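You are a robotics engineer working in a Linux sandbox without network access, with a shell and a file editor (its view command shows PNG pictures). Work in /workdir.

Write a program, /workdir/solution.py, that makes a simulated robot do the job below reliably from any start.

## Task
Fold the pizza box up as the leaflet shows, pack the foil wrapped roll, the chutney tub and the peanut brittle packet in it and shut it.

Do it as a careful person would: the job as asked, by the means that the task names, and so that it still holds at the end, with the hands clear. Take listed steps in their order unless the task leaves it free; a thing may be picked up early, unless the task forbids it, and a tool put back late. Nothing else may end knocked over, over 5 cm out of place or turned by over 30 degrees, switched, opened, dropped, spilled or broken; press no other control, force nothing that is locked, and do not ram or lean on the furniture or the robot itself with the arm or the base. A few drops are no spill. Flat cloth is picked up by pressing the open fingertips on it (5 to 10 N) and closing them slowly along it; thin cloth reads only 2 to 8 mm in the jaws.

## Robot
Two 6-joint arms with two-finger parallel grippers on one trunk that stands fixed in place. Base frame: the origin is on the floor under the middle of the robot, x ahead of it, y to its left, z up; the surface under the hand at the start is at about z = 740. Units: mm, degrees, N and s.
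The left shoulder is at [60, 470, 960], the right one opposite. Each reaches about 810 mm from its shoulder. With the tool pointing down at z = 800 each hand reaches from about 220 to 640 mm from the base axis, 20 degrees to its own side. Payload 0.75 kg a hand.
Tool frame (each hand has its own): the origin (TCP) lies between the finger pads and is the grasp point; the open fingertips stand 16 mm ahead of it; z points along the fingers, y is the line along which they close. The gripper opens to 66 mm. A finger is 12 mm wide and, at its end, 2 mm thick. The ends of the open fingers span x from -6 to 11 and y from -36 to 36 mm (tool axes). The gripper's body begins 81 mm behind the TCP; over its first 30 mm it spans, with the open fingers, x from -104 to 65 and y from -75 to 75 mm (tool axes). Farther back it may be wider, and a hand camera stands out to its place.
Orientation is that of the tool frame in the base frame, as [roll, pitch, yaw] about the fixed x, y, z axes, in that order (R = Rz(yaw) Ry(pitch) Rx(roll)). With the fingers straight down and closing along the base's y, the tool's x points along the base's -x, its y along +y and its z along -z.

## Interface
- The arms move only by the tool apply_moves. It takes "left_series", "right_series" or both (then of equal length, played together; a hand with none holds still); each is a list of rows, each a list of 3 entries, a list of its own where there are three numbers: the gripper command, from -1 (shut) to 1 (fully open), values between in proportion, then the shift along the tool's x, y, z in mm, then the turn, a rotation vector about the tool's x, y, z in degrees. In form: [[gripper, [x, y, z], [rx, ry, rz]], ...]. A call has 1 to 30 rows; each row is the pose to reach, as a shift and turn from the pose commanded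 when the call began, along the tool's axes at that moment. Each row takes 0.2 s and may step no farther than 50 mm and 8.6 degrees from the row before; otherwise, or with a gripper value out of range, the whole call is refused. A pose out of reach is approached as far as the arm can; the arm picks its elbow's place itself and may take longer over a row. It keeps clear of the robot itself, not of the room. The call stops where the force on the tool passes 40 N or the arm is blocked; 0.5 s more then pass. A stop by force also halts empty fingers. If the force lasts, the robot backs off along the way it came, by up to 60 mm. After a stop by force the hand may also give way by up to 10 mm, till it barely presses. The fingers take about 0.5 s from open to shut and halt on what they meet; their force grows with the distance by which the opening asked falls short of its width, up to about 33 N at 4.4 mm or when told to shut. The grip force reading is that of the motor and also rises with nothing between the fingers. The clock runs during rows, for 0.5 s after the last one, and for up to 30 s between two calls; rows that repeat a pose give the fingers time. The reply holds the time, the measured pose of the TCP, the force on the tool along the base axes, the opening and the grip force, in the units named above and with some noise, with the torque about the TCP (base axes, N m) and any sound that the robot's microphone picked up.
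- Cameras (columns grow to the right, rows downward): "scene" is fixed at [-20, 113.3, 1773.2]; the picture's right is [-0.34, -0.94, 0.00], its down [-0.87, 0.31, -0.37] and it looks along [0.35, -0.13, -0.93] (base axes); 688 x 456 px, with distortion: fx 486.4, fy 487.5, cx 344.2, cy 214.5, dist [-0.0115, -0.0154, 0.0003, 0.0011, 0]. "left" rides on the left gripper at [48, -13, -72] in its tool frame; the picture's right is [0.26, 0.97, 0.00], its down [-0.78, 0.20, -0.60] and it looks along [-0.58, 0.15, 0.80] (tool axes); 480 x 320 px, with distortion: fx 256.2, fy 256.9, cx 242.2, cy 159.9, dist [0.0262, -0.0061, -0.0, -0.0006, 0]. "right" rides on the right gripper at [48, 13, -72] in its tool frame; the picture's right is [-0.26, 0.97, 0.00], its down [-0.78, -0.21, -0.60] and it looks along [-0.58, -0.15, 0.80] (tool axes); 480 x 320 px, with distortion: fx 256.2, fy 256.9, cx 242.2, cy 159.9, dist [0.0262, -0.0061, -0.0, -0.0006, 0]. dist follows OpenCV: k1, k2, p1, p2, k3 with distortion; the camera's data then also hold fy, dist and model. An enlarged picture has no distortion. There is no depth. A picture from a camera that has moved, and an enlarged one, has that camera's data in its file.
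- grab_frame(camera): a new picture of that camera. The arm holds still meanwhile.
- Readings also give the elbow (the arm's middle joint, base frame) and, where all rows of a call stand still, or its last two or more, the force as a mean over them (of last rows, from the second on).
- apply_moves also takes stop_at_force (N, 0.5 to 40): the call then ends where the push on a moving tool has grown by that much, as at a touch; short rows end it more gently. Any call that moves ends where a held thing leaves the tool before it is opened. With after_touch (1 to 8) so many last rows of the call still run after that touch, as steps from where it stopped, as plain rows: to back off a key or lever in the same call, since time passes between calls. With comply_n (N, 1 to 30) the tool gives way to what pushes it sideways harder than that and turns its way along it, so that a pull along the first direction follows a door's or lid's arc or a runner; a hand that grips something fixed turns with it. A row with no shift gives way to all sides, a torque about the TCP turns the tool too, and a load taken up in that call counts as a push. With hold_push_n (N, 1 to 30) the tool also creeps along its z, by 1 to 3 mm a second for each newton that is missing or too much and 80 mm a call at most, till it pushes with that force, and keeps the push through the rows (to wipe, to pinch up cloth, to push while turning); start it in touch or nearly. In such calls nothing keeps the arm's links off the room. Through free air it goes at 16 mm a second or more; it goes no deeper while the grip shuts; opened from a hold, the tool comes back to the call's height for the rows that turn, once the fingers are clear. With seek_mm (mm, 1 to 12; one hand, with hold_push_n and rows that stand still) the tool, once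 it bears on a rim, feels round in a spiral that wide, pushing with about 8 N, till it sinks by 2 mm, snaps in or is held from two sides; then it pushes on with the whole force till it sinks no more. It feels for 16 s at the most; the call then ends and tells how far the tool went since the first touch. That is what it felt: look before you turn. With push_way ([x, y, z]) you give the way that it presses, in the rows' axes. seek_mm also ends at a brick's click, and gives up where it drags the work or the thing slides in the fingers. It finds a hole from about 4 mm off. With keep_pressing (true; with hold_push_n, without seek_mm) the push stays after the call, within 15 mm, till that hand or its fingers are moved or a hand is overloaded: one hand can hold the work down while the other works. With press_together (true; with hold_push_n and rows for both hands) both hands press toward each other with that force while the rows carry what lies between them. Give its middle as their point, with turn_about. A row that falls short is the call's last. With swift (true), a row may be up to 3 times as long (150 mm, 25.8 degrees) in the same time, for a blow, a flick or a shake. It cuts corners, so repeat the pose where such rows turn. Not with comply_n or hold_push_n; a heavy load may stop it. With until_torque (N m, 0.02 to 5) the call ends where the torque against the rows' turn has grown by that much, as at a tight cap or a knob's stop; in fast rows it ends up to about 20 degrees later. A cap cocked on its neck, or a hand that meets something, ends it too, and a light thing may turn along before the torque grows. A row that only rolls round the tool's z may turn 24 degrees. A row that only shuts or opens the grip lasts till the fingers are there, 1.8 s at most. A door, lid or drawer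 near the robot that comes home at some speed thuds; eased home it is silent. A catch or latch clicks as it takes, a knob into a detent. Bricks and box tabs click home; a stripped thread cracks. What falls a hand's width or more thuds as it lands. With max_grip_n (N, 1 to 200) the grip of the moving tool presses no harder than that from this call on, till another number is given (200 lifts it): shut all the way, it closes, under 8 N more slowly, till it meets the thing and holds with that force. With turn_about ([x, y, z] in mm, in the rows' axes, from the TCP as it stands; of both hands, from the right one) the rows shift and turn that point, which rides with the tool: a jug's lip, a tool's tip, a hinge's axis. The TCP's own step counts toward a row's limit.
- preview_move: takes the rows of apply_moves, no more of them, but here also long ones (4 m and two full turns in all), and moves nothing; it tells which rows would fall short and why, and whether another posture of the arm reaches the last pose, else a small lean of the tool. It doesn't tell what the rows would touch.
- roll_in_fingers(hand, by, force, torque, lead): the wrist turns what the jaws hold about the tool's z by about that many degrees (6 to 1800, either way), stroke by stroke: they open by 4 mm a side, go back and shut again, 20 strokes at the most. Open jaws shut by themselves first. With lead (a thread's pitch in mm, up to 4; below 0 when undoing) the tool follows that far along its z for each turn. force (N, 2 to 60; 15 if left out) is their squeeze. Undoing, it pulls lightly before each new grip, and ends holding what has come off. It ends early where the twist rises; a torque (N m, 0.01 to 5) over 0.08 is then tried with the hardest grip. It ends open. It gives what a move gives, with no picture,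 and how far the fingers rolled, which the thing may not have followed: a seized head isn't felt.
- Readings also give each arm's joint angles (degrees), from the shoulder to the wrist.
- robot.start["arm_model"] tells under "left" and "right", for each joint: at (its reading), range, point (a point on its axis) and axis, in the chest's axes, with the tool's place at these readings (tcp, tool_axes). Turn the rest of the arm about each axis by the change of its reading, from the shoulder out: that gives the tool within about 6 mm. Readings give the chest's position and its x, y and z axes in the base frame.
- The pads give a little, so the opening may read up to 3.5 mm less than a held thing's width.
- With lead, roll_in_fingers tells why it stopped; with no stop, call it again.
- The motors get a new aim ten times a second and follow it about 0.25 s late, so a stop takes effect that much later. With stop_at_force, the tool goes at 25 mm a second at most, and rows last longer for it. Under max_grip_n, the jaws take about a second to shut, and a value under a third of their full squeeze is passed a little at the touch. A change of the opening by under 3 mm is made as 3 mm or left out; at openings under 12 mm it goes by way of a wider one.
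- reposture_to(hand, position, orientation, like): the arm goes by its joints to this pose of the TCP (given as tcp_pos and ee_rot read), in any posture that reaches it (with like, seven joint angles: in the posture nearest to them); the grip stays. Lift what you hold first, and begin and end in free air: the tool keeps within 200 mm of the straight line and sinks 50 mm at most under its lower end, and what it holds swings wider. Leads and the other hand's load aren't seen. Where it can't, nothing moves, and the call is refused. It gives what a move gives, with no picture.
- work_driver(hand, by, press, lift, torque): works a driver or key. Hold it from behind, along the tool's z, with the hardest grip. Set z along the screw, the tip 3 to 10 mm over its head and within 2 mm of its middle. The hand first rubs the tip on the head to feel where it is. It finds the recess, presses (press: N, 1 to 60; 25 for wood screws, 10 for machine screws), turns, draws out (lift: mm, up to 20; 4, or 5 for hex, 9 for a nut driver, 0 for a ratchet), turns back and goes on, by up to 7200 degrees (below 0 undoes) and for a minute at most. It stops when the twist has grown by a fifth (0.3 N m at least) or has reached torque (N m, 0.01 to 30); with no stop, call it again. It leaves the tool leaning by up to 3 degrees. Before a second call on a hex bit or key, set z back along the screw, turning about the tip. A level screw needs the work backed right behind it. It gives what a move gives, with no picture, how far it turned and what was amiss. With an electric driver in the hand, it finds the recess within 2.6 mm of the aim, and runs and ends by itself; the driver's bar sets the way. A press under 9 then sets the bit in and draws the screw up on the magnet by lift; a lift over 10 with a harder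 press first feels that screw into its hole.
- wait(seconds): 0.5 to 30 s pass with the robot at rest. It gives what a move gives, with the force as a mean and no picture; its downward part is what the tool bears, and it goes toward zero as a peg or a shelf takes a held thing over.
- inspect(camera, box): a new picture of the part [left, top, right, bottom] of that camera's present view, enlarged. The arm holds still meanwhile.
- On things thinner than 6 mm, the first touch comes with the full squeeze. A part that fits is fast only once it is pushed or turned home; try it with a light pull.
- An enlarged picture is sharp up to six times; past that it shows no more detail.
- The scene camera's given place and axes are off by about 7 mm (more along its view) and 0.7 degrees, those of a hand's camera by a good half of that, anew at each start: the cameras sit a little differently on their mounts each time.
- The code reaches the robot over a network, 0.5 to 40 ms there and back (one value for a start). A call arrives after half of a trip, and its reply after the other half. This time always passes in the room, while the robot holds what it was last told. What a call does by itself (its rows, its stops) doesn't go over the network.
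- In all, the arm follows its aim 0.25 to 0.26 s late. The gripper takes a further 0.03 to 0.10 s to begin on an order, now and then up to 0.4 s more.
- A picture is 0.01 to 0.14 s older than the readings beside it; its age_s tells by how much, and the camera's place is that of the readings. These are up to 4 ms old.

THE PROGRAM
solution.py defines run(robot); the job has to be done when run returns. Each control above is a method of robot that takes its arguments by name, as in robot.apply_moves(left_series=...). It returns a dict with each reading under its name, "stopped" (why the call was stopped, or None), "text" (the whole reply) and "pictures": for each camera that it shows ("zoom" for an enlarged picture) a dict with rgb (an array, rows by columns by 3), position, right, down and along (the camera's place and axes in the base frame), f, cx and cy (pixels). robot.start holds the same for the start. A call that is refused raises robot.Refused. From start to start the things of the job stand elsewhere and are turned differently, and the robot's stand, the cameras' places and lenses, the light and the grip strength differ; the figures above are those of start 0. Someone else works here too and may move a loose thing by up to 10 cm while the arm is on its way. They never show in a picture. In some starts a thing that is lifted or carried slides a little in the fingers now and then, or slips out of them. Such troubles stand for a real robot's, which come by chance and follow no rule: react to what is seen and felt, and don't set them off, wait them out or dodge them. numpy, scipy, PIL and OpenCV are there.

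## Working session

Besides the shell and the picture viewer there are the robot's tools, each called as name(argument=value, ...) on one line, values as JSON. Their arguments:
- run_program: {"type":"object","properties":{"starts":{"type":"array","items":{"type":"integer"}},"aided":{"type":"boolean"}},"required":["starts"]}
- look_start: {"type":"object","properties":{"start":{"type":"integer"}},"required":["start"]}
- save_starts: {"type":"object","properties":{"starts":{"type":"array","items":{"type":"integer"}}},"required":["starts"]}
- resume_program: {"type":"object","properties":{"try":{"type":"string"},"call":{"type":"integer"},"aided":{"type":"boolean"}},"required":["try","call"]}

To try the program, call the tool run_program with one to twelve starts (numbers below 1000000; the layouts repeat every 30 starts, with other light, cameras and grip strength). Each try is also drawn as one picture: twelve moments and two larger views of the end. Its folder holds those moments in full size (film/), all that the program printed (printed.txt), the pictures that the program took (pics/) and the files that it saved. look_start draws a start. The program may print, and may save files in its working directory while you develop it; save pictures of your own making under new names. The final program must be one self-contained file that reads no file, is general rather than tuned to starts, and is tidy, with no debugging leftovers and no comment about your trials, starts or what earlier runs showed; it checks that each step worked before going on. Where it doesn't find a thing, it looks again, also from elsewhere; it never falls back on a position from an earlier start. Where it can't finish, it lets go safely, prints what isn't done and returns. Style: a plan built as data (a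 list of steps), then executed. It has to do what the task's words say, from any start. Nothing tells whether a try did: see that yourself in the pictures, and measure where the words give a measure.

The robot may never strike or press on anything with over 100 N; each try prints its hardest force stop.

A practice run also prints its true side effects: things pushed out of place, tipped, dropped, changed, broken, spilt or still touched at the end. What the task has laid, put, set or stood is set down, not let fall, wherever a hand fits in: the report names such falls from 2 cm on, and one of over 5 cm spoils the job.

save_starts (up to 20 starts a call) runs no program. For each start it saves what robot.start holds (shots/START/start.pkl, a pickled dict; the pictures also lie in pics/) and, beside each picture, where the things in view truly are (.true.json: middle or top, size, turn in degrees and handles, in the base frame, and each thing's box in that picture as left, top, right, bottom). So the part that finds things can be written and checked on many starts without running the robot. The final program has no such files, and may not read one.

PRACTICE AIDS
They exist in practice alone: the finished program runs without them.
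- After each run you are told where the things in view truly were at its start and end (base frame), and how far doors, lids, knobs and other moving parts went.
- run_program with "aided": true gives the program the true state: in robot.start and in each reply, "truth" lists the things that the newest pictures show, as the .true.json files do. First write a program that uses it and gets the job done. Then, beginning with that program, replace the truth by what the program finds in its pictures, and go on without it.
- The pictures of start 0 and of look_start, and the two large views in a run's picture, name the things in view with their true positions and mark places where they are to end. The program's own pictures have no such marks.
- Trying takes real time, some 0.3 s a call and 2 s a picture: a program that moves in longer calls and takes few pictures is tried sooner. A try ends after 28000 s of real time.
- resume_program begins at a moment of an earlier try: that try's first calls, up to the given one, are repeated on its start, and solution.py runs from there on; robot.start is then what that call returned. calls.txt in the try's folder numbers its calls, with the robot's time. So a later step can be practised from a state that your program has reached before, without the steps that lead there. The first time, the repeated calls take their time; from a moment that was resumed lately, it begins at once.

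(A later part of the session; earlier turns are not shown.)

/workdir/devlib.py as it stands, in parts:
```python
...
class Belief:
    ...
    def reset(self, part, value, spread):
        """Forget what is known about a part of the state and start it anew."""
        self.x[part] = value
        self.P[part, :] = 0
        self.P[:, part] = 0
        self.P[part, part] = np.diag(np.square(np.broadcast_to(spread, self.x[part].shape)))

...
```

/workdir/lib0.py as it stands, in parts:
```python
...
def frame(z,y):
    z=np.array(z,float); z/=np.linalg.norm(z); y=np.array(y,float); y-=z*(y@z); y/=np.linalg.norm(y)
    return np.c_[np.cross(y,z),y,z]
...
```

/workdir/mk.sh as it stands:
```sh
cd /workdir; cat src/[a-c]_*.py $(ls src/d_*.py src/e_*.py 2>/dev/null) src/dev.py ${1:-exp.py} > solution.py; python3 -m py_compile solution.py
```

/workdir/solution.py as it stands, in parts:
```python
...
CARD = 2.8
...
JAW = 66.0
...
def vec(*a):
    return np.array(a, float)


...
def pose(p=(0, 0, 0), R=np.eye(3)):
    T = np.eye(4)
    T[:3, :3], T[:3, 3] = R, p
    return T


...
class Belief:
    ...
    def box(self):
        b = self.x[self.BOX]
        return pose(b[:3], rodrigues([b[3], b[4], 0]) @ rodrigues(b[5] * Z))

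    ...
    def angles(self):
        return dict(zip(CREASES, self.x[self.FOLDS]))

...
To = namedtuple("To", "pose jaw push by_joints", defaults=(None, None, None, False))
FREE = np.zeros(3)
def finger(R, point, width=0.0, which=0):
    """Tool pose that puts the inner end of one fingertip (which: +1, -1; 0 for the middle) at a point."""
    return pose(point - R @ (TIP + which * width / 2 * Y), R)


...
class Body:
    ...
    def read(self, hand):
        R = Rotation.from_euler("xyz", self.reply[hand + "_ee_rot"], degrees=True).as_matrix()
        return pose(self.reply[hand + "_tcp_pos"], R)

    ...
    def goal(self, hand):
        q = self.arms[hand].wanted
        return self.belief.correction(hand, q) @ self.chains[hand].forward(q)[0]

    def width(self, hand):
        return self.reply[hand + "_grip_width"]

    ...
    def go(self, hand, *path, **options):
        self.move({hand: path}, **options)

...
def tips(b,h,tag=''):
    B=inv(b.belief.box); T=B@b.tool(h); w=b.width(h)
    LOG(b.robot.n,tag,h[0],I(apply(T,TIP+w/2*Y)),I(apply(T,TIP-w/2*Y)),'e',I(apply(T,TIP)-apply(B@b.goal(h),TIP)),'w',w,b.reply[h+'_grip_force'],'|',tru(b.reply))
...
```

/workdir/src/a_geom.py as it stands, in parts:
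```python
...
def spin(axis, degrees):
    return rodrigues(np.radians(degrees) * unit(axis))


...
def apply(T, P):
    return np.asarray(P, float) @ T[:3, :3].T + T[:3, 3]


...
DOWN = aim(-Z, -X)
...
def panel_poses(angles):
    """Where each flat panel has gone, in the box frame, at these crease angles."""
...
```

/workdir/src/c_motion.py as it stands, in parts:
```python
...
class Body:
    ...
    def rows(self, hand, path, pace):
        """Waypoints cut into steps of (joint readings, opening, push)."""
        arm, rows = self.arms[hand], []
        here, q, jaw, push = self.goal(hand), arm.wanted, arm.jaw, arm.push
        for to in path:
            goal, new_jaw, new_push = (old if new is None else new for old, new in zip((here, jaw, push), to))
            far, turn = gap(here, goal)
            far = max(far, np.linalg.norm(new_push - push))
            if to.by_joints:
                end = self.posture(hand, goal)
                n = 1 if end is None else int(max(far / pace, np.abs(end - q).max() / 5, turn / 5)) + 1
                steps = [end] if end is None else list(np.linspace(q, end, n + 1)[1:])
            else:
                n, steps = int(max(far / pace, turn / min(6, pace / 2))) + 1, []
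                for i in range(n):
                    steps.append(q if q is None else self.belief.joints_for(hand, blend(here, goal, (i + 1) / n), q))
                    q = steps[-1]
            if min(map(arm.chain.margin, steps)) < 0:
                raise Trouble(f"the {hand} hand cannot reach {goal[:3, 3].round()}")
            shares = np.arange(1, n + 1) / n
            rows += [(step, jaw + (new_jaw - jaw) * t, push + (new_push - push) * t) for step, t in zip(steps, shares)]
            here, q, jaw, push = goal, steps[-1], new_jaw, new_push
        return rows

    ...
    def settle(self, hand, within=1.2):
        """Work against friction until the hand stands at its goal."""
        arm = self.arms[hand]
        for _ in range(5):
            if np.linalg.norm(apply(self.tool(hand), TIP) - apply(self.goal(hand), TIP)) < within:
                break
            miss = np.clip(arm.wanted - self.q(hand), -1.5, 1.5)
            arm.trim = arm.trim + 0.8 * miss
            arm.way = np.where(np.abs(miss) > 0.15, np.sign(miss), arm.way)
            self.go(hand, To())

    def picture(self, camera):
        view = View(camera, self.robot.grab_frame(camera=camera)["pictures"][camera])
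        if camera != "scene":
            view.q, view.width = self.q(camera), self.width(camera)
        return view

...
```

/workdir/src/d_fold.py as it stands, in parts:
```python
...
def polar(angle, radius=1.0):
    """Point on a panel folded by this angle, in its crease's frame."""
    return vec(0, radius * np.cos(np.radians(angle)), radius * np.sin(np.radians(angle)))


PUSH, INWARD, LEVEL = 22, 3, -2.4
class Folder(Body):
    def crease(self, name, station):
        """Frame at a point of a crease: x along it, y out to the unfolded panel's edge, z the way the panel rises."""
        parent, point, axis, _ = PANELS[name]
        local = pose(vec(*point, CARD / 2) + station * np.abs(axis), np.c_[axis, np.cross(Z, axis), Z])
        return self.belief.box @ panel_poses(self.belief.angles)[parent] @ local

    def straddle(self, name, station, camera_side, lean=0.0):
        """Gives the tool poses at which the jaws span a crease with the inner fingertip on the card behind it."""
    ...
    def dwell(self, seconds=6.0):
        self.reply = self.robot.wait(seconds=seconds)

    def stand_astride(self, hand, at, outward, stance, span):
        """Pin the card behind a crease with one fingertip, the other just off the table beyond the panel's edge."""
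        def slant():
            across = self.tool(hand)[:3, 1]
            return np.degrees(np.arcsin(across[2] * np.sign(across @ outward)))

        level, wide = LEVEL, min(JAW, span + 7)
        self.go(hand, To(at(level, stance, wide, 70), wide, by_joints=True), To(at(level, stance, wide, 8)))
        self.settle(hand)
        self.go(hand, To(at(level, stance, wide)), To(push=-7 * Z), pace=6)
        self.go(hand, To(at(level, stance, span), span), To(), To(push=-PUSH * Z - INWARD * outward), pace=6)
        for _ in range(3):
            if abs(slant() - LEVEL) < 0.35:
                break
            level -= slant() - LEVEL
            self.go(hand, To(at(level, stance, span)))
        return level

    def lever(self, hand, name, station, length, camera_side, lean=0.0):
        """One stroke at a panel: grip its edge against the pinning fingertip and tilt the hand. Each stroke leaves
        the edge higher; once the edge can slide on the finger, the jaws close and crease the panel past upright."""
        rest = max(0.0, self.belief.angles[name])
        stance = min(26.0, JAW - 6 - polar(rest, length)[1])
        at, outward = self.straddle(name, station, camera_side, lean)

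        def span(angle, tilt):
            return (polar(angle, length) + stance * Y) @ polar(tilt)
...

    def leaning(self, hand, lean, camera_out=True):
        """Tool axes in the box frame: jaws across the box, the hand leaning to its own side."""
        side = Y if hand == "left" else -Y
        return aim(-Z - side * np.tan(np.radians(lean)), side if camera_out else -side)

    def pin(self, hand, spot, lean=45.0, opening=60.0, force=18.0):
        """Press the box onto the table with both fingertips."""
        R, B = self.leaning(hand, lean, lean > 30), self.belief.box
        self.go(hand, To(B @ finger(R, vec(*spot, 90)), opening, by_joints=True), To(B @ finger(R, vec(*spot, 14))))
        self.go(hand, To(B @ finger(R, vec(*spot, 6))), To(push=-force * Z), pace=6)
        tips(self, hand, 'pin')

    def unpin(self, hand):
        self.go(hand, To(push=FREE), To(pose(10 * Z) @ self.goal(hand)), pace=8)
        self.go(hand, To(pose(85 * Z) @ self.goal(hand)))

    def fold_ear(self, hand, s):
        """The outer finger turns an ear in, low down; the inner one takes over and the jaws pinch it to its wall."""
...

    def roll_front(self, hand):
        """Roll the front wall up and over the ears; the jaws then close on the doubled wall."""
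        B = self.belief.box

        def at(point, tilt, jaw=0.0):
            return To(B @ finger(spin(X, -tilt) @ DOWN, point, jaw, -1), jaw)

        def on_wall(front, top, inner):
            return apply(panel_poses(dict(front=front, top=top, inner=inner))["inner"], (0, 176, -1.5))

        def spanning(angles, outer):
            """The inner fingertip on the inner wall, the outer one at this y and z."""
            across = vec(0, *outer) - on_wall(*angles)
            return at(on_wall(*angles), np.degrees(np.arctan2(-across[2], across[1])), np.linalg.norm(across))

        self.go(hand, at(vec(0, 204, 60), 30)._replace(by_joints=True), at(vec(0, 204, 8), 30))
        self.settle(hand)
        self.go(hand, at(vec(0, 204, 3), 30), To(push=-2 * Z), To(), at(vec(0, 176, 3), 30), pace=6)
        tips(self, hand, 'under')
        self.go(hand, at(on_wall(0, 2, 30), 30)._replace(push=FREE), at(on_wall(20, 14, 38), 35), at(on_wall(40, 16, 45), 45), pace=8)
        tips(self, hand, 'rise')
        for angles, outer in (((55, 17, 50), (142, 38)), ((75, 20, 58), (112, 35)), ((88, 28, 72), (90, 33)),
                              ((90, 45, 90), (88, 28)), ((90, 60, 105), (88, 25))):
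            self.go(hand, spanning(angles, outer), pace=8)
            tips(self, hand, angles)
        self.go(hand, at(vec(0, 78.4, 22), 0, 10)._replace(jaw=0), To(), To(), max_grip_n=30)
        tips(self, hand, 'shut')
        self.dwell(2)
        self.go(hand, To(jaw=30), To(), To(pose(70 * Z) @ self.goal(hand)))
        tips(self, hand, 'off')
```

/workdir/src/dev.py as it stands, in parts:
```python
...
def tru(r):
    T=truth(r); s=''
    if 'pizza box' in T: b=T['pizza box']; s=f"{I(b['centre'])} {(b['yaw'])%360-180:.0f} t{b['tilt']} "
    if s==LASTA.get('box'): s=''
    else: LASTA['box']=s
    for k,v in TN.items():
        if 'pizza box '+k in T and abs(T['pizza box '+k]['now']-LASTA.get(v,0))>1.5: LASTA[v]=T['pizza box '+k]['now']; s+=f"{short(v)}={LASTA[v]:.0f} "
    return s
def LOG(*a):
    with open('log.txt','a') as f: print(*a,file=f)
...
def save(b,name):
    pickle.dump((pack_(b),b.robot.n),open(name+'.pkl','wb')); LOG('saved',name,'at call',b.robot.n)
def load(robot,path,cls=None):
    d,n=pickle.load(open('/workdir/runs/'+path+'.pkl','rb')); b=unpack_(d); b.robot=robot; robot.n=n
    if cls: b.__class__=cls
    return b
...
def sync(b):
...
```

View /workdir/runs/033_start28/film.png

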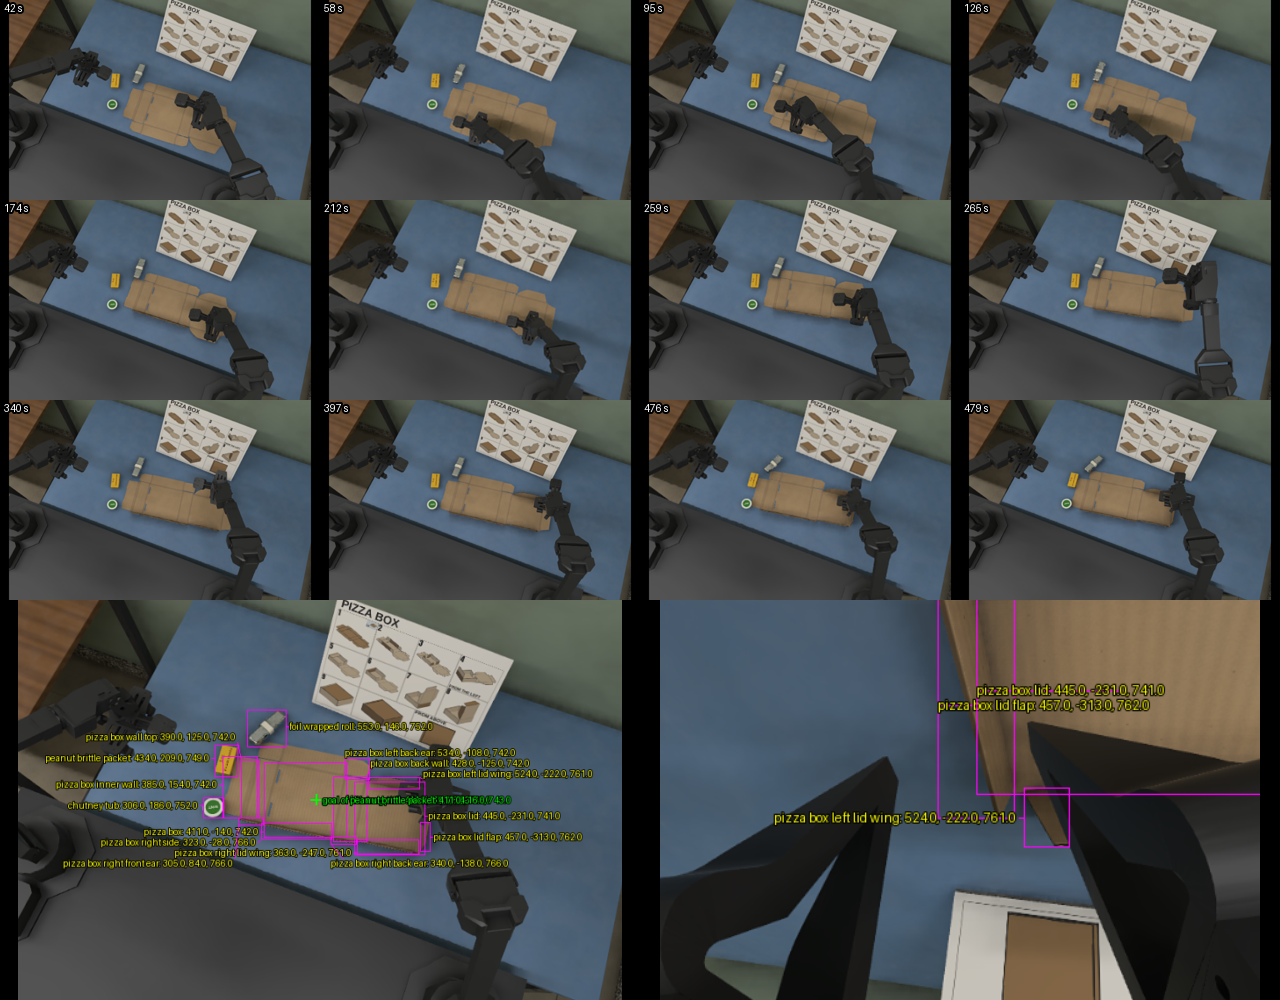

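```bash
cd /workdir
python3 - <<'E'
s=open('src/d_fold.py').read()
a=s.index('    def lever'); b=s.index('    def leaning')
s=s[:a]+'''    def lift_edge(self, hand, name, station, length, camera_side, stance, lean=0.0):
        """Grip a flat panel's edge against the pinning fingertip and tilt the hand, so that the edge stays raised."""
        rest = max(0.0, self.belief.angles[name])
        at, outward = self.straddle(name, station, camera_side, lean)

        def span(tilt):
            rise = np.sin(np.radians(rest - LEVEL)) + stance / length * np.sin(np.radians(tilt - LEVEL))
            return length * np.sqrt(1 - rise ** 2) + stance * np.cos(np.radians(tilt))

        def stage(tilt, squeeze=7.0):
            jaw = span(tilt) + slack
            return To(at(tilt, stance, jaw), min(jaw - squeeze, JAW))

        slack = 0.0
        level = self.stand_astride(hand, at, outward, stance, span(LEVEL))
        self.go(hand, stage(level, 10), To(), To(), max_grip_n=10)
        tips(self, hand, f'grip {span(LEVEL):.1f}')
        slack = np.clip(self.width(hand) - span(LEVEL), -5, 2)
        top = np.interp(rest, (0, 5, 12), (18, 27, 36))
        self.go(hand, stage(top / 2), stage(top), *[To()] * 5, pace=8)
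        tips(self, hand, f'{top:.0f} {span(top) + slack:.1f}')
        self.go(hand, stage(top / 2), stage(top / 2, -5), To(push=FREE), pace=10)
        self.go(hand, To(pose(10 * Z) @ self.goal(hand)), To(pose(75 * Z) @ self.goal(hand)))

    def press_over(self, hand, name, station, length, end, R):
        """Fold a raised panel well past upright with one finger and let the crease set. R: box frame."""
        F = self.crease(name, station)
        R = F[:3, :3].T @ self.belief.box[:3, :3] @ R
        outer, start = np.sign(R[1, 1]), self.belief.angles[name]

        def at(angle, out=0.0, up=0.0):
            edge, jaw = polar(angle, length), np.interp(angle, (50, 90), (JAW, 36))
            tip = polar(angle, length - 11) if angle > 90 else edge - Z * np.clip(edge[2] - 4, 0, 11)
            return F @ finger(R, tip + polar(angle - 90, CARD / 2) + vec(0, out, up), jaw, outer), jaw

        self.go(hand, To(*at(start, 8, 70), by_joints=True), To(*at(start, 8)))
        tips(self, hand, 'start')
        self.go(hand, *[To(*at(angle)) for angle in np.arange(end, start, -6)[::-1]], pace=8)
        self.dwell()
        tips(self, hand, 'over')
        self.go(hand, *[To(*at(angle)) for angle in np.linspace(end, 80, 5)], To(*at(80, 6, 45)), pace=14)
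        tips(self, hand, 'off')

'''+s[b:]
open('src/d_fold.py','w').write(s)
E
sed -n '/^def main/,$p' runs/027_start28/solution.py; sed -n '/^def main/,$p' runs/029_start28/solution.py; sed -n '/^def main/,$p' runs/030_start28/solution.py
```

```text
def main(robot):
    b=load(robot,'024_start28/sides'); bel=b.belief; sync(b); h='right'
    b.unpin('left'); b.pin('left',(-15,45)); sync(b)
    b.press_over(h,'far side',15,50.5,148,b.leaning(h,35)); sync(b)
    save(b,'sides')
    for s in (1,-1): b.fold_ear(h,s); sync(b)
    b.picture('scene'); save(b,'ears')
def main(robot):
    b=load(robot,'027_start28/sides'); bel=b.belief; sync(b); h='right'
    for s in (1,-1): b.fold_ear(h,s); sync(b)
    b.unpin('left'); b.go('left',To(pose(100*Y)@b.goal('left'))); b.pin('right',(0,-28),20); sync(b)
    for s in (1,-1): b.fold_ear('left',s); sync(b)
    b.picture('scene'); b.picture('left')
    save(b,'ears')
    b.unpin('right'); b.go('right',To(pose(-150*Y)@b.goal('right')))
    b.lift_edge('left','inner',0,47.7,-X,lean=-25,rise=38,out=-2); sync(b)
    save(b,'inner')
    b.go('left',To(pose(60*Y)@b.goal('left')))
    b.pin('right',(0,-28),20); sync(b)
    b.roll_front('left')
    b.picture('scene'); b.picture('left'); b.picture('right')
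    save(b,'front')
def main(robot):
    b=load(robot,'015_start28/cal',Folder); bel=b.belief; h='right'
    b.go('left',To(pose(100*Y)@b.goal('left')))
    def look(): b.picture('scene'); sync(b)
    sync(b)
    b.prise(h,'near side',0,50.5,-Y); look()
    b.fold_over(h,'near side',0,50.5,-Y,14,35); look()
    b.prise(h,'far side',-40,50.5,-Y); look()
    b.fold_over(h,'far side',-40,50.5,-Y,14,35); look()
    save(b,'sides')
```

```bash
cd /workdir && cat > exp.py <<'E'
def main(robot):
    b=load(robot,'015_start28/cal',Folder); bel=b.belief; h='right'
    b.go('left',To(pose(100*Y)@b.goal('left')))
    def look(): b.picture('scene'); sync(b); LOG('  ->',tru(b.reply))
    look()
    def lift(h,name,st,L,cs,d,goal,lean=0):
        LOG(name)
        for i in range(5):
            try: b.lift_edge(h,name,st,L,cs,d,lean)
            except Trouble as e: LOG(e); b.go(h,To(jaw=66),To(pose(60*Z)@b.goal(h)))
            sync(b)
            if bel.angles[name]>goal: break
    lift(h,'far side',-40,50.5,-Y,9,10)
    lift(h,'near side',0,50.5,-Y,9,10)
    b.go(h,To(pose([350,-250,950],b.goal(h)[:3,:3]),by_joints=True)); look()
    lift('left','inner',0,47.7,-X,2,17,-25)
    save(b,'lifted')
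    b.pin('left',(15,45)); sync(b)
    b.press_over(h,'near side',-15,50.5,148,b.leaning(h,35)); sync(b)
    b.unpin('left'); b.pin('left',(-15,45)); sync(b)
    b.press_over(h,'far side',-15,50.5,148,b.leaning(h,35)); sync(b)
    save(b,'sides')
    for s in (1,-1): b.fold_ear(h,s); sync(b)
    b.unpin('left'); b.go('left',To(pose(100*Y)@b.goal('left'))); b.pin('right',(0,-28),20); look()
    for s in (1,-1): b.fold_ear('left',s); sync(b)
    look()
    save(b,'ears')
    b.roll_front('left')
    b.picture('scene'); b.picture('left'); b.picture('right')
    save(b,'front')
E
sh mk.sh
```

```text
(no output)
```

resume_program(try="015_start28", call=21, aided=true)

```text
start 28: the program ran to its end; ended at 436 s after 185 calls; force stops 0; side effects: snack box is still touched; picture: runs/034_start28/film.png
truly, at the start (base frame, mm): pizza box middle [367.0, -97.0, 741.0], turned -177.0 degrees; foil wrapped roll middle [512.0, 101.0, 752.0], turned -179.0 degrees; pizza box inside top [367.0, -99.0, 743.0], turned -177.0 degrees; chutney tub middle [312.0, 158.0, 752.0], turned 116.0 degrees; peanut brittle packet middle [435.0, 197.0, 749.0], turned -162.0 degrees; pizza box right side middle [260.0, -103.0, 741.0], turned to -0.0 degrees (shut 90.0, open 0.0); pizza box back wall middle [374.0, -209.0, 741.0], turned to -0.0 degrees (shut 90.0, open 0.0); pizza box right back ear middle [267.0, -215.0, 741.0], turned to 0.0 degrees (shut 90.0, open 0.0); pizza box front wall middle [361.0, 15.0, 741.0], turned to -0.0 degrees (shut 90.0, open 0.0); pizza box left side middle [474.0, -91.0, 741.0], turned to -0.0 degrees (shut 90.0, open 0.0); pizza box right front ear middle [254.0, 9.0, 741.0], turned to -0.0 degrees (shut 90.0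, open 0.0); pizza box wall top middle [359.0, 44.0, 741.0], turned to -0.0 degrees (shut 90.0, open 0.0); pizza box left back ear middle [480.0, -202.0, 741.0], turned to 0.0 degrees (shut 90.0, open 0.0); pizza box inner wall middle [357.0, 73.0, 741.0], turned to -0.0 degrees (shut 90.0, open 0.0); pizza box lid middle [380.0, -316.0, 741.0], turned to 0.0 degrees (shut 90.0, open 0.0); pizza box left front ear middle [467.0, 22.0, 741.0], turned to -0.0 degrees (shut 90.0, open 0.0)
truly, at the end (base frame, mm): pizza box middle [382.0, -101.0, 741.0], turned 179.0 degrees; foil wrapped roll middle [519.0, 101.0, 752.0], turned -177.0 degrees; pizza box inside top [382.0, -103.0, 743.0], turned 179.0 degrees; chutney tub middle [312.0, 158.0, 752.0], turned 116.0 degrees; peanut brittle packet middle [435.0, 197.0, 749.0], turned -162.0 degrees; pizza box back wall middle [381.0, -214.0, 741.0], turned to 0.1 degrees (shut 90.0, open 0.0); pizza box left back ear middle [440.0, -186.0, 772.0], turned to 87.6 degrees (shut 90.0, open 0.0); pizza box left side middle [469.0, -102.0, 767.0], turned to 78.3 degrees (shut 90.0, open 0.0); pizza box left front ear middle [441.0, -17.0, 772.0], turned to 86.1 degrees (shut 90.0, open 0.0); pizza box right side middle [275.0, -100.0, 745.0], turned to 8.9 degrees (shut 90.0, open 0.0); pizza box front wall middle [383.0, 11.0, 742.0], turned to 0.0 degrees (shut 90.0, open 0.0); pizza box wall top middle [384.0, 40.0, 742.0], turned to 0.1 degrees (shut 90.0, open 0.0); pizza box right back ear middle [274.0, -212.0, 745.0], turned to -0.1 degrees (shut 90.0, open 0.0); pizza box inner wall middle [384.0, 68.0, 742.0], turned to -0.1 degrees (shut 90.0, open 0.0); pizza box right front ear middle [277.0, 12.0, 745.0],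 turned to -0.5 degrees (shut 90.0, open 0.0); pizza box lid middle [379.0, -321.0, 742.0], turned to -0.0 degrees (shut 90.0, open 0.0)
truly, parts that move: pizza box right side turns from 90 (shut) to 0 (open) degrees: -0 at the start, -0 to 35 on the way, 8.9 at the end; pizza box back wall turns from 90 (shut) to 0 (open) degrees: -0 at the start, -0 to 0.2 on the way, 0.1 at the end; pizza box right back ear turns from 90 (shut) to 0 (open) degrees: 0 at the start, -0.6 to 0.2 on the way, -0.1 at the end; pizza box front wall turns from 90 (shut) to 0 (open) degrees: -0 at the start, -0.2 to 0.3 on the way, 0 at the end; pizza box left side turns from 90 (shut) to 0 (open) degrees: -0 at the start, -0 to 136.1 on the way, 78.3 at the end; pizza box right front ear turns from 90 (shut) to 0 (open) degrees: -0 at the start, -0.6 to 0.1 on the way, -0.5 at the end; pizza box wall top turns from 90 (shut) to 0 (open) degrees: -0 at the start, -0.2 to 8 on the way, 0.1 at the end; pizza box left back ear turns from 90 (shut) to 0 (open) degrees: 0 at the start, -3.2 to 150.1 on the way, 87.6 at the end
```

```bash
cd /workdir && cut -c1-130 $(ls -d runs/* | tail -1)/log.txt
```

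```text
  -> 367,-97,741 3 t0 
far side
32 grip 59.4 r 75,-40,2 132,-40,-1 e 1,0,-1 w 56.9 9.7 | 
33 18 56.2 r 75,-42,2 121,-42,17 e -1,-2,-2 w 48.5 0.0 | 363,-98,741 2 t0 fs=6 
41 grip 59.0 r 75,-44,1 132,-44,-1 e 2,-4,-1 w 56.9 8.2 | 360,-98,741 3 t0 
42 28 55.0 r 75,-46,3 118,-47,25 e 0,-7,-2 w 48.3 2.8 | 352,-100,741 2 t0 fs=33 
near side
49 grip 59.4 r -126,1,4 -75,1,7 e 2,1,4 w 50.2 0.1 | 350,-100,741 3 t0 fs=14 
50 18 53.8 r -116,5,23 -71,5,9 e 5,5,5 w 47.0 0.1 | 
61 grip 59.4 r -123,2,2 -74,1,4 e 4,2,1 w 49.4 0.1 | 357,-100,742 2 t0 
62 18 53.7 r -116,1,19 -72,1,4 e 4,1,0 w 46.2 0.0 | 357,-101,742 2 t0 
70 grip 59.4 r -130,-4,-1 -71,-3,2 e 1,-3,-1 w 59.0 8.9 | 360,-99,741 2 t0 
71 18 58.3 r -125,-3,18 -76,-3,2 e 0,-3,-2 w 51.2 0.1 | 362,-99,741 2 t0 ns=6 
79 grip 58.9 r -131,0,-1 -73,0,1 e 0,0,-2 w 58.8 9.0 | 365,-98,741 1 t0 
80 29 56.8 r -121,1,27 -77,1,2 e -1,1,-2 w 50.8 1.2 | 368,-98,741 1 t0 ns=35 
  -> 372,-97,741 1 t0 ns=16 
inner
92 grip 49.7 l -1,192,2 -1,143,4 e -1,0,1 w 48.9 8.0 | 372,-95,742 1 t0 
93 18 48.8 l -1,188,19 -1,142,4 e -1,-1,1 w 48.3 9.6 | 372,-96,741 1 t0 top=6 inner=14 
104 grip 49.7 l 0,191,1 1,143,3 e 1,0,0 w 48.3 8.9 | 373,-97,742 1 t0 top=-0 inner=0 
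105 18 48.2 l 0,188,18 1,141,4 e 1,-1,1 w 48.1 7.9 | 373,-98,741 1 t0 top=6 inner=14 
113 grip 49.7 l 2,190,2 3,142,4 e 2,-1,1 w 48.3 9.5 | 374,-100,742 0 t0 top=-0 inner=0 
114 18 48.2 l 2,186,18 3,141,4 e 3,-2,1 w 47.7 8.2 | 374,-101,741 0 t0 top=5 inner=15 
126 grip 49.6 l 0,191,2 1,141,4 e 0,-1,1 w 49.4 9.0 | 375,-103,742 0 t0 top=-0 inner=1 
127 18 49.3 l 0,187,19 1,140,4 e 0,-2,1 w 48.9 7.7 | 375,-103,741 0 t0 top=7 inner=14 
137 grip 49.7 l -1,192,1 0,142,3 e 0,0,0 w 50.4 8.5 | 376,-103,742 0 t0 top=0 inner=0 
138 18 50.3 l 0,189,19 0,141,4 e 0,-1,1 w 50.0 9.2 | 376,-103,741 0 t0 top=8 inner=13 
saved lifted at call 140
143 pin l 43,43,5 -15,43,5 e -1,-2,-1 w 58.0 0.1 | 376,-105,741 0 t0 top=0 inner=-0 
144 start r -141,-13,6 -76,-13,6 e -3,2,2 w 65.3 0.0 | 
146 over r -52,-10,23 -16,-10,22 e -3,5,-1 w 35.9 0.1 | 380,-103,741 0 t0 
147 off r -100,-12,84 -57,-13,83 e -2,3,-1 w 43.0 0.0 | 
151 pin l 12,42,6 -49,42,6 e -3,-3,0 w 60.9 0.1 | 
152 start r 69,-10,6 135,-11,4 e -4,4,1 w 65.9 0.2 | 
154 over r 18,-13,28 55,-14,28 e 6,1,4 w 37.2 0.7 | 375,-106,741 -2 t0 fs=136 ffe=-3 fbe=-3 
155 off r 51,-9,82 94,-10,81 e -4,5,-3 w 43.0 0.1 | fs=79 ffe=-1 fbe=-1 
saved sides at call 155
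158 swap r 44,-88,11 99,-88,10 e -7,7,-3 w 55.0 0.1 | fs=71 fbe=91 
160 pinch r 57,-48,13 84,-49,12 e -2,5,-1 w 26.5 1.6 | fs=88 fbe=150 
164 swap r -114,-90,6 -59,-91,6 e 2,5,1 w 55.0 0.1 | 382,-102,741 -1 t0 ns=2 fs=75 
166 pinch r -101,-49,6 -72,-49,5 e -4,5,1 w 29.2 0.9 | 383,-101,741 -1 t0 fbe=88 
173 pin r 25,-23,3 -36,-24,4 e -5,4,-3 w 61.1 0.0 | 382,-101,741 -1 t0 ns=9 
  -> 
177 swap l 106,92,17 51,93,17 e -1,-2,4 w 54.8 0.1 | fs=68 ffe=83 
179 pinch l 87,51,22 60,51,22 e 0,-2,8 w 27.1 0.3 | fs=84 ffe=147 
183 swap l -55,93,8 -110,93,8 e 6,-2,5 w 54.6 0.0 | ns=6 fs=78 ffe=86 
185 pinch l -69,49,7 -99,49,8 e -1,-4,4 w 29.2 0.5 | ns=8 
  -> 
saved ears at call 187
194 under l 2,175,3 2,175,3 e 2,-1,0 w 0.0 17.6 | 
195 rise l -1,124,72 -1,124,72 e -1,-2,0 w 0.0 17.1 | 
196 (55, 17, 50) l -3,142,37 -3,103,78 e -3,0,-1 w 56.1 0.1 | 
197 (75, 20, 58) l -1,110,38 -2,70,77 e -1,-2,3 w 56.1 0.0 | 
198 (88, 28, 72) l 0,88,36 1,51,60 e 0,-2,3 w 44.1 0.0 | 
199 (90, 45, 90) l 1,88,30 1,57,39 e 1,0,2 w 32.1 0.1 | 
200 (90, 60, 105) l 2,86,28 2,68,29 e 2,-2,3 w 18.9 0.0 | 
201 shut l 2,81,25 2,81,25 e 2,-2,3 w 0.0 25.6 | 
203 off l 0,99,94 1,69,94 e 0,1,2 w 30.0 0.1 | 
saved front at call 206
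```

```bash
cd /workdir && python3 - <<'E'
s=open('src/d_fold.py').read()
s=s.replace("def lift_edge(self, hand, name, station, length, camera_side, stance, lean=0.0):","def lift_edge(self, hand, name, station, length, camera_side, stance, lean=0.0, least=18):")
s=s.replace("top = np.interp(rest, (0, 5, 12), (18, 27, 36))","top = max(least, np.interp(rest, (0, 5, 12), (18, 27, 36)))")
s=s.replace('''            return F @ finger(R, tip + polar(angle - 90, CARD / 2) + vec(0, out, up), jaw, outer), jaw

        self.go(hand, To(*at(start, 8, 70), by_joints=True), To(*at(start, 8)))
        tips(self, hand, 'start')
        self.go(hand, *[To(*at(angle)) for angle in np.arange(end, start, -6)[::-1]], pace=8)
        self.dwell()
        tips(self, hand, 'over')
        self.go(hand, *[To(*at(angle)) for angle in np.linspace(end, 80, 5)], To(*at(80, 6, 45)), pace=14)
''','''            push = F[:3, 1] * np.interp(angle, (40, 70), (-7, 0)) * (out == 0)
            return To(F @ finger(R, tip + polar(angle - 90, CARD / 2) + vec(0, out, up), jaw, outer), jaw, push)

        self.go(hand, at(start, 7, 70)._replace(by_joints=True), at(start, 7))
        self.settle(hand)
        self.go(hand, at(start), To(), pace=4)
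        tips(self, hand, 'start')
        self.go(hand, *[at(angle) for angle in np.arange(end, start, -6)[::-1]], pace=8)
        self.dwell()
        tips(self, hand, 'over')
        self.go(hand, *[at(angle) for angle in np.linspace(end, 80, 5)], at(80, 6, 45), pace=14)
''')
open('src/d_fold.py','w').write(s)
s=open('exp.py').read()
s=s.replace("goal,lean=0)","goal,lean=0,least=18)").replace("cs,d,lean)","cs,d,lean,least)")
s=s.replace("""    lift(h,'far side',-40,50.5,-Y,9,10)
    lift(h,'near side',0,50.5,-Y,9,10)
""","""    lift(h,'near side',0,50.5,-Y,9,10)
    lift(h,'far side',-40,50.5,-Y,9,10)
""").replace("2,17,-25)","2,14,-25,38)").replace("            sync(b)\n","            look()\n")
open('exp.py','w').write(s)
E
sh mk.sh
```

```text
(no output)
```

resume_program(try="015_start28", call=21, aided=true)

```text
start 28: the program ran to its end; ended at 363 s after 151 calls; force stops 0; side effects: snack box is still touched; picture: runs/035_start28/film.png
truly, at the start (base frame, mm): pizza box middle [367.0, -97.0, 741.0], turned -177.0 degrees; foil wrapped roll middle [512.0, 101.0, 752.0], turned -179.0 degrees; pizza box inside top [367.0, -99.0, 743.0], turned -177.0 degrees; chutney tub middle [312.0, 158.0, 752.0], turned 116.0 degrees; peanut brittle packet middle [435.0, 197.0, 749.0], turned -162.0 degrees; pizza box right side middle [260.0, -103.0, 741.0], turned to -0.0 degrees (shut 90.0, open 0.0); pizza box back wall middle [374.0, -209.0, 741.0], turned to -0.0 degrees (shut 90.0, open 0.0); pizza box right back ear middle [267.0, -215.0, 741.0], turned to 0.0 degrees (shut 90.0, open 0.0); pizza box front wall middle [361.0, 15.0, 741.0], turned to -0.0 degrees (shut 90.0, open 0.0); pizza box left side middle [474.0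, -91.0, 741.0], turned to -0.0 degrees (shut 90.0, open 0.0); pizza box right front ear middle [254.0, 9.0, 741.0], turned to -0.0 degrees (shut 90.0, open 0.0); pizza box wall top middle [359.0, 44.0, 741.0], turned to -0.0 degrees (shut 90.0, open 0.0); pizza box left back ear middle [480.0, -202.0, 741.0], turned to 0.0 degrees (shut 90.0, open 0.0); pizza box inner wall middle [357.0, 73.0, 741.0], turned to -0.0 degrees (shut 90.0, open 0.0); pizza box lid middle [380.0, -316.0, 741.0], turned to 0.0 degrees (shut 90.0, open 0.0); pizza box left front ear middle [467.0, 22.0, 741.0], turned to -0.0 degrees (shut 90.0, open 0.0)
truly, at the end (base frame, mm): pizza box middle [384.0, -104.0, 741.0], turned -178.0 degrees; foil wrapped roll middle [512.0, 101.0, 752.0], turned -179.0 degrees; pizza box inside top [384.0, -106.0, 743.0], turned -178.0 degrees; chutney tub middle [312.0, 158.0, 752.0], turned 116.0 degrees; peanut brittle packet middle [435.0, 197.0, 749.0], turned -162.0 degrees; pizza box inner wall middle [380.0, -6.0, 815.0], turned to 26.8 degrees (shut 90.0, open 0.0); pizza box right side middle [291.0, -108.0, 764.0], turned to 63.3 degrees (shut 90.0, open 0.0); pizza box front wall middle [380.0, -5.0, 764.0], turned to 60.9 degrees (shut 90.0, open 0.0); pizza box right front ear middle [314.0, -24.0, 777.0], turned to 90.2 degrees (shut 90.0, open 0.0); pizza box back wall middle [389.0, -217.0, 741.0], turned to 0.1 degrees (shut 90.0, open 0.0); pizza box right back ear middle [297.0, -220.0, 764.0], turned to 1.2 degrees (shut 90.0, open 0.0); pizza box left side middle [479.0, -100.0, 763.0], turned to 58.2 degrees (shut 90.0, open 0.0); pizza box left front ear middle [477.0, 12.0, 761.0], turned to -6.7 degrees (shut 90.0, open 0.0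); pizza box left back ear middle [487.0, -212.0, 761.0], turned to -6.7 degrees (shut 90.0, open 0.0); pizza box lid middle [394.0, -323.0, 742.0], turned to -0.1 degrees (shut 90.0, open 0.0); pizza box right lid wing middle [297.0, -331.0, 742.0], turned to 0.1 degrees (shut 90.0, open 0.0)
truly, parts that move: pizza box right side turns from 90 (shut) to 0 (open) degrees: -0 at the start, -0 to 135.5 on the way, 63.3 at the end; pizza box back wall turns from 90 (shut) to 0 (open) degrees: -0 at the start, -0 to 0.1 on the way, 0.1 at the end; pizza box right back ear turns from 90 (shut) to 0 (open) degrees: 0 at the start, -2.1 to 1.3 on the way, 1.2 at the end; pizza box front wall turns from 90 (shut) to 0 (open) degrees: -0 at the start, -0.2 to 105.2 on the way, 60.9 at the end; pizza box left side turns from 90 (shut) to 0 (open) degrees: -0 at the start, -0 to 145.1 on the way, 58.2 at the end; pizza box right front ear turns from 90 (shut) to 0 (open) degrees: -0 at the start, -2.1 to 148 on the way, 90.2 at the end; pizza box wall top turns from 90 (shut) to 0 (open) degrees: -0 at the start, -0.8 to 31.2 on the way, 31.1 at the end; pizza box left back ear turns from 90 (shut) to 0 (open) degrees: 0 at the start, -24.4 to 0.1 on the way, -6.7 at the end
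```

```bash
cd /workdir && cut -c1-130 $(ls -d runs/* | tail -1)/log.txt
```

```text
  -> 367,-97,741 3 t0 
near side
32 grip 59.4 r -132,1,-1 -74,1,1 e -1,1,-1 w 58.4 8.5 | 366,-97,741 3 t0 
33 18 57.7 r -128,1,19 -74,2,2 e -1,1,-1 w 56.7 8.3 | ns=24 
  -> 369,-95,741 3 t0 ns=7 
45 grip 58.8 r -132,-3,-1 -74,-3,1 e -1,-3,-2 w 57.8 8.8 | 368,-95,741 3 t0 
46 30 55.6 r -120,-1,27 -78,-1,3 e -2,-1,-2 w 48.1 2.4 | 373,-94,741 3 t0 ns=37 
  -> 377,-92,741 3 t0 ns=17 
far side
56 grip 59.4 r 73,-41,2 130,-41,-1 e -1,-1,-1 w 57.3 9.0 | 375,-93,741 2 t0 
57 18 56.6 r 73,-42,2 122,-42,18 e -2,-2,-2 w 51.4 0.0 | 371,-94,741 2 t0 fs=5 
  -> 369,-93,741 2 t0 
65 grip 59.0 r 74,-39,2 132,-39,-1 e 1,1,-1 w 58.2 9.1 | 
66 27 56.4 r 75,-41,2 119,-41,25 e -1,-1,-2 w 49.1 2.2 | 361,-95,741 2 t0 fs=30 
  -> 359,-95,741 2 t0 fs=15 
  -> 
inner
81 grip 49.7 l 1,191,2 1,142,4 e 1,-1,1 w 49.1 8.6 | 359,-94,741 2 t0 
82 38 48.6 l 1,178,33 1,142,5 e 1,-1,1 w 46.2 9.4 | 359,-95,741 2 t0 top=8 inner=33 
  -> 360,-99,742 2 t0 top=-0 inner=13 
94 grip 48.1 l -1,189,2 0,142,4 e 0,-1,1 w 46.8 8.4 | 
95 38 46.0 l 0,177,32 0,140,5 e 0,-2,1 w 45.6 7.4 | 360,-100,741 2 t0 top=5 inner=47 
  -> 361,-102,742 2 t0 top=-0 inner=20 
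saved lifted at call 98
101 pin l 43,43,6 -17,44,6 e -2,-1,0 w 60.5 0.0 | 361,-102,741 2 t0 
108 start r -134,-11,6 -70,-11,6 e -5,4,2 w 64.0 0.0 | 363,-101,741 2 t0 
110 over r -48,-17,21 -10,-19,20 e 2,-3,-3 w 37.8 2.6 | 375,-100,741 7 t0 ns=136 nfe=-2 nbe=-2 
111 off r -86,-24,80 -43,-28,79 e 11,-11,-6 w 43.3 0.1 | 376,-100,741 7 t0 ns=79 
115 pin l 9,43,6 -52,43,6 e -6,-2,0 w 60.5 0.0 | 375,-100,741 7 t0 
122 start r 66,-8,6 132,-8,7 e 1,7,2 w 65.9 0.3 | 376,-99,741 7 t0 
124 over r 6,3,28 44,4,29 e -6,18,5 w 37.4 4.4 | 371,-101,741 7 t0 fs=145 ffe=-24 fbe=-24 
125 off r 28,12,76 71,15,76 e -27,28,-9 w 43.3 0.1 | 371,-102,741 7 t0 fs=85 ffe=-10 fbe=-10 
saved sides at call 125
128 swap r 23,-66,6 78,-61,5 e -26,32,-8 w 55.0 0.0 | 371,-101,741 7 t0 fs=63 
130 pinch r 31,-22,9 59,-20,9 e -27,32,-5 w 27.5 0.0 | 373,-101,741 7 t0 fs=68 ffe=-8 fbe=-8 
134 swap r -128,-80,9 -73,-75,9 e -22,18,-5 w 54.6 0.4 | 379,-97,741 8 t0 ns=74 nbe=1 
136 pinch r -107,-37,9 -80,-35,9 e -20,17,-5 w 27.7 0.4 | 376,-99,741 7 t0 ns=63 
143 pin r 4,0,3 -57,-5,3 e -27,26,-3 w 60.5 0.0 | 377,-98,741 7 t0 
  -> 
147 swap l 95,88,13 40,89,14 e -13,-7,1 w 54.6 0.2 | 380,-100,741 5 t0 fs=55 fbe=-6 
149 pinch l 87,51,18 59,51,18 e -2,-2,5 w 27.3 0.0 | 383,-102,741 3 t0 fs=58 
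153 swap l -55,95,13 -110,95,13 e -1,0,1 w 55.2 0.1 | ns=71 nfe=79 
155 pinch l -62,53,13 -89,53,13 e 0,0,1 w 27.1 0.2 | ns=80 nfe=148 
  -> ns=77 nfe=86 
saved ears at call 157
160 under l 1,188,-1 1,188,-1 e 2,12,-4 w 0.0 18.3 | 383,-103,741 3 t0 inner=17 
161 rise l 3,130,72 3,130,72 e 3,4,0 w 0.0 18.2 | 384,-105,741 2 t0 front=37 top=11 inner=42 
162 (55, 17, 50) l 1,146,37 2,107,77 e 2,4,-1 w 55.6 0.2 | front=59 top=9 inner=37 
163 (75, 20, 58) l 2,114,37 3,74,76 e 3,2,2 w 55.9 0.1 | front=86 top=7 inner=33 nfe=88 
164 (88, 28, 72) l 3,88,40 3,52,65 e 3,-2,7 w 44.3 0.5 | ns=75 front=101 top=14 inner=44 nfe=146 
165 (90, 45, 90) l 3,79,46 3,47,56 e 3,-10,19 w 33.6 0.4 | ns=73 top=24 inner=53 nfe=145 
166 (90, 60, 105) l 2,72,53 3,48,56 e 3,-19,29 w 23.7 7.8 | 
167 shut l 3,63,56 3,63,56 e 3,-20,34 w 0.0 25.1 | ns=67 front=105 top=28 inner=35 nfe=143 
169 off l 1,97,94 1,67,94 e 1,-1,2 w 30.0 0.0 | 384,-104,741 2 t0 ns=63 front=65 top=31 inner=27 nfe=91 
saved front at call 172
```

```bash
cd /workdir
python3 - <<'E'
s=open('src/c_motion.py').read()
s=s.replace("arm.trim = arm.trim + 0.8 * miss","arm.trim = np.clip(arm.trim + 0.8 * miss, -0.8, 0.8)")
s=s.replace("for _ in range(5):\n            if np.linalg.norm(apply(self.tool","for _ in range(3):\n            if np.linalg.norm(apply(self.tool")
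s=s.replace("""            if to.by_joints:
                end =""","""            if to.by_joints:
                arm.trim = np.zeros(6)
                end =""")
open('src/c_motion.py','w').write(s)
s=open('src/d_fold.py').read()
a=s.index('    def press_over'); b=s.index('    def leaning')
s=s[:a]+'''    def press_over(self, hand, name, station, length, end, R, narrow=36.0):
        """Fold a raised panel well past upright with one finger and let the crease set. R: box frame."""
        F = self.crease(name, station)
        R = spin(X, -4) @ F[:3, :3].T @ self.belief.box[:3, :3] @ R
        outer, start = np.sign(R[1, 1]), self.belief.angles[name]
        lowest = 0.5 + 5 * abs(R[2, 0])

        def at(angle, out=0.0, up=0.0):
            edge, jaw = polar(angle, length), np.interp(angle, (50, 90), (JAW, narrow))
            tip = polar(angle, length - 11) if angle > 90 else edge - Z * np.clip(edge[2] - lowest, 0, 11)
            push = F[:3, 1] * np.interp(angle, (40, 70), (-7, 0)) * (out == 0)
            return To(F @ finger(R, tip + polar(angle - 90, CARD / 2) + vec(0, out, up), jaw, outer), jaw, push)

        self.go(hand, at(start, 7, 70)._replace(by_joints=True), at(start, 7, 8))
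        self.settle(hand)
        self.go(hand, at(start, 7), at(start), To(), pace=4)
        tips(self, hand, 'start')
        self.go(hand, *[at(angle) for angle in np.arange(end, start, -6)[::-1]], pace=8)
        self.dwell()
        tips(self, hand, 'over')
        self.go(hand, *[at(angle) for angle in np.linspace(end, 80, 5)], at(80, 6, 45), pace=14)
        tips(self, hand, 'off')

'''+s[b:]
a=s.index('    def roll_front')
s=s[:a]+'''    def roll_front(self, hand):
        """One finger wedges the front wall up; the other turns the inner wall down over the ears."""
        B = self.belief.box

        def at(outer, tilt, jaw=JAW):
            return To(B @ finger(spin(X, -tilt) @ DOWN, vec(0, *outer), jaw, 1), jaw)

        def on_front(angle, radius):
            return (vec(0, 86.5, CARD / 2) + polar(angle, radius) + polar(angle - 90, CARD / 2))[1:]

        def spanning(top, inner, height):
            """The outer fingertip holds the front wall upright, the inner one lies on the inner wall."""
            outer = vec(0, 87.9, height)
            across = outer - apply(panel_poses(dict(front=90, top=top, inner=inner))["inner"], (0, 180, 0))
            return at(outer[1:], np.degrees(np.arctan2(-across[2], across[1])), np.linalg.norm(across))

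        self.go(hand, at((156, 70), 45)._replace(by_joints=True), at((156, 10), 45))
        self.settle(hand)
        self.go(hand, at((156, 2), 45), To(push=-2 * Z), To(), at((140, 2), 45), at((128, 2), 45), pace=5)
        tips(self, hand, 'under')
        self.go(hand, at(on_front(20, 38), 45)._replace(push=FREE), at(on_front(45, 36), 42), pace=6)
        tips(self, hand, 'rise')
        self.go(hand, at(on_front(65, 35), 38), at(on_front(90, 33), 35), pace=6)
        tips(self, hand, 'up')
        for top, inner, height in ((30, 80, 33), (40, 95, 31), (50, 108, 27), (62, 112, 22)):
            self.go(hand, spanning(top, inner, height), pace=6)
            tips(self, hand, (top, inner))
        self.go(hand, at((87.9, 20), 0, 9)._replace(jaw=0), To(), To(), max_grip_n=200)
        tips(self, hand, 'shut')
        self.dwell(3)
        tips(self, hand, 'shut')
        save(self, 'pinched')
        self.go(hand, To(jaw=30), To(), To(pose(70 * Z) @ self.goal(hand)))
        tips(self, hand, 'off')
'''
open('src/d_fold.py','w').write(s)
E
cat > exp.py <<'E'
def main(robot):
    b=load(robot,'035_start28/lifted',Folder); bel=b.belief; h='right'
    def look(): b.picture('scene'); sync(b); LOG('  ->',tru(b.reply))
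    b.pin('left',(15,45)); sync(b)
    b.press_over(h,'near side',-15,50.5,148,b.leaning(h,35)); sync(b)
    b.unpin('left'); b.pin('left',(-15,45)); sync(b)
    b.press_over(h,'far side',-15,50.5,148,b.leaning(h,35)); sync(b)
    save(b,'sides')
    for s in (1,-1): b.fold_ear(h,s); sync(b)
    b.unpin('left'); b.go('left',To(pose(100*Y)@b.goal('left'))); b.pin('right',(0,-28),20); look()
    for s in (1,-1): b.fold_ear('left',s); sync(b)
    look()
    save(b,'ears')
    b.press_over('left','inner',0,47.7,182,spin(X,-20)@DOWN,24); look()
    save(b,'creased')
    b.roll_front('left')
    b.picture('scene'); b.picture('left'); b.picture('right')
    save(b,'front')
E
sh mk.sh
```

```text
(no output)
```

resume_program(try="035_start28", call=98, aided=true)

```text
start 28: the program ran to its end; ended at 349 s after 57 calls; force stops 1, the hardest at 40 N; side effects: snack box is still touched; snack box inner is still touched; picture: runs/036_start28/film.png
truly, at the start (base frame, mm): pizza box middle [367.0, -97.0, 741.0], turned -177.0 degrees; foil wrapped roll middle [512.0, 101.0, 752.0], turned -179.0 degrees; pizza box inside top [367.0, -99.0, 743.0], turned -177.0 degrees; chutney tub middle [312.0, 158.0, 752.0], turned 116.0 degrees; peanut brittle packet middle [435.0, 197.0, 749.0], turned -162.0 degrees; pizza box right side middle [260.0, -103.0, 741.0], turned to -0.0 degrees (shut 90.0, open 0.0); pizza box back wall middle [374.0, -209.0, 741.0], turned to -0.0 degrees (shut 90.0, open 0.0); pizza box right back ear middle [267.0, -215.0, 741.0], turned to 0.0 degrees (shut 90.0, open 0.0); pizza box front wall middle [361.0, 15.0, 741.0], turned to -0.0 degrees (shut 90.0, open 0.0); pizza box left side middle [474.0,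 -91.0, 741.0], turned to -0.0 degrees (shut 90.0, open 0.0); pizza box right front ear middle [254.0, 9.0, 741.0], turned to -0.0 degrees (shut 90.0, open 0.0); pizza box wall top middle [359.0, 44.0, 741.0], turned to -0.0 degrees (shut 90.0, open 0.0); pizza box left back ear middle [480.0, -202.0, 741.0], turned to 0.0 degrees (shut 90.0, open 0.0); pizza box inner wall middle [357.0, 73.0, 741.0], turned to -0.0 degrees (shut 90.0, open 0.0); pizza box lid middle [380.0, -316.0, 741.0], turned to 0.0 degrees (shut 90.0, open 0.0); pizza box left front ear middle [467.0, 22.0, 741.0], turned to -0.0 degrees (shut 90.0, open 0.0)
truly, at the end (base frame, mm): pizza box middle [368.0, -111.0, 741.0], turned 179.0 degrees; foil wrapped roll middle [512.0, 101.0, 752.0], turned -179.0 degrees; pizza box inside top [368.0, -112.0, 743.0], turned 179.0 degrees; chutney tub middle [312.0, 158.0, 752.0], turned 116.0 degrees; peanut brittle packet middle [435.0, 197.0, 749.0], turned -162.0 degrees; pizza box inner wall middle [371.0, 17.0, 761.0], turned to 129.8 degrees (shut 90.0, open 0.0); pizza box front wall middle [370.0, 2.0, 741.0], turned to -0.1 degrees (shut 90.0, open 0.0); pizza box wall top middle [371.0, 30.0, 741.0], turned to 0.9 degrees (shut 90.0, open 0.0); pizza box left front ear middle [432.0, -27.0, 775.0], turned to 87.3 degrees (shut 90.0, open 0.0); pizza box right back ear middle [308.0, -195.0, 772.0], turned to 86.1 degrees (shut 90.0, open 0.0); pizza box right front ear middle [312.0, -24.0, 772.0], turned to 84.3 degrees (shut 90.0, open 0.0); pizza box back wall middle [366.0, -223.0, 741.0], turned to 0.0 degrees (shut 90.0, open 0.0); pizza box left back ear middle [429.0, -197.0, 775.0], turned to 87.1 degrees (shut 90.0, open 0.0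); pizza box right side middle [282.0, -109.0, 767.0], turned to 78.8 degrees (shut 90.0, open 0.0); pizza box left side middle [458.0, -113.0, 766.0], turned to 70.9 degrees (shut 90.0, open 0.0); pizza box lid middle [364.0, -330.0, 741.0], turned to -0.0 degrees (shut 90.0, open 0.0)
truly, parts that move: pizza box right side turns from 90 (shut) to 0 (open) degrees: -0 at the start, -0 to 137.4 on the way, 78.8 at the end; pizza box back wall turns from 90 (shut) to 0 (open) degrees: -0 at the start, -0 to 0.1 on the way, 0 at the end; pizza box right back ear turns from 90 (shut) to 0 (open) degrees: 0 at the start, -5.7 to 147.9 on the way, 86.1 at the end; pizza box front wall turns from 90 (shut) to 0 (open) degrees: -0 at the start, -0.2 to 0.3 on the way, -0.1 at the end; pizza box left side turns from 90 (shut) to 0 (open) degrees: -0 at the start, -0 to 126.1 on the way, 70.9 at the end; pizza box right front ear turns from 90 (shut) to 0 (open) degrees: -0 at the start, -5.7 to 145.4 on the way, 84.3 at the end; pizza box wall top turns from 90 (shut) to 0 (open) degrees: -0 at the start, -0.7 to 7.8 on the way, 0.9 at the end; pizza box left back ear turns from 90 (shut) to 0 (open) degrees: 0 at the start, 0 to 149.6 on the way, 87.1 at the end
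```

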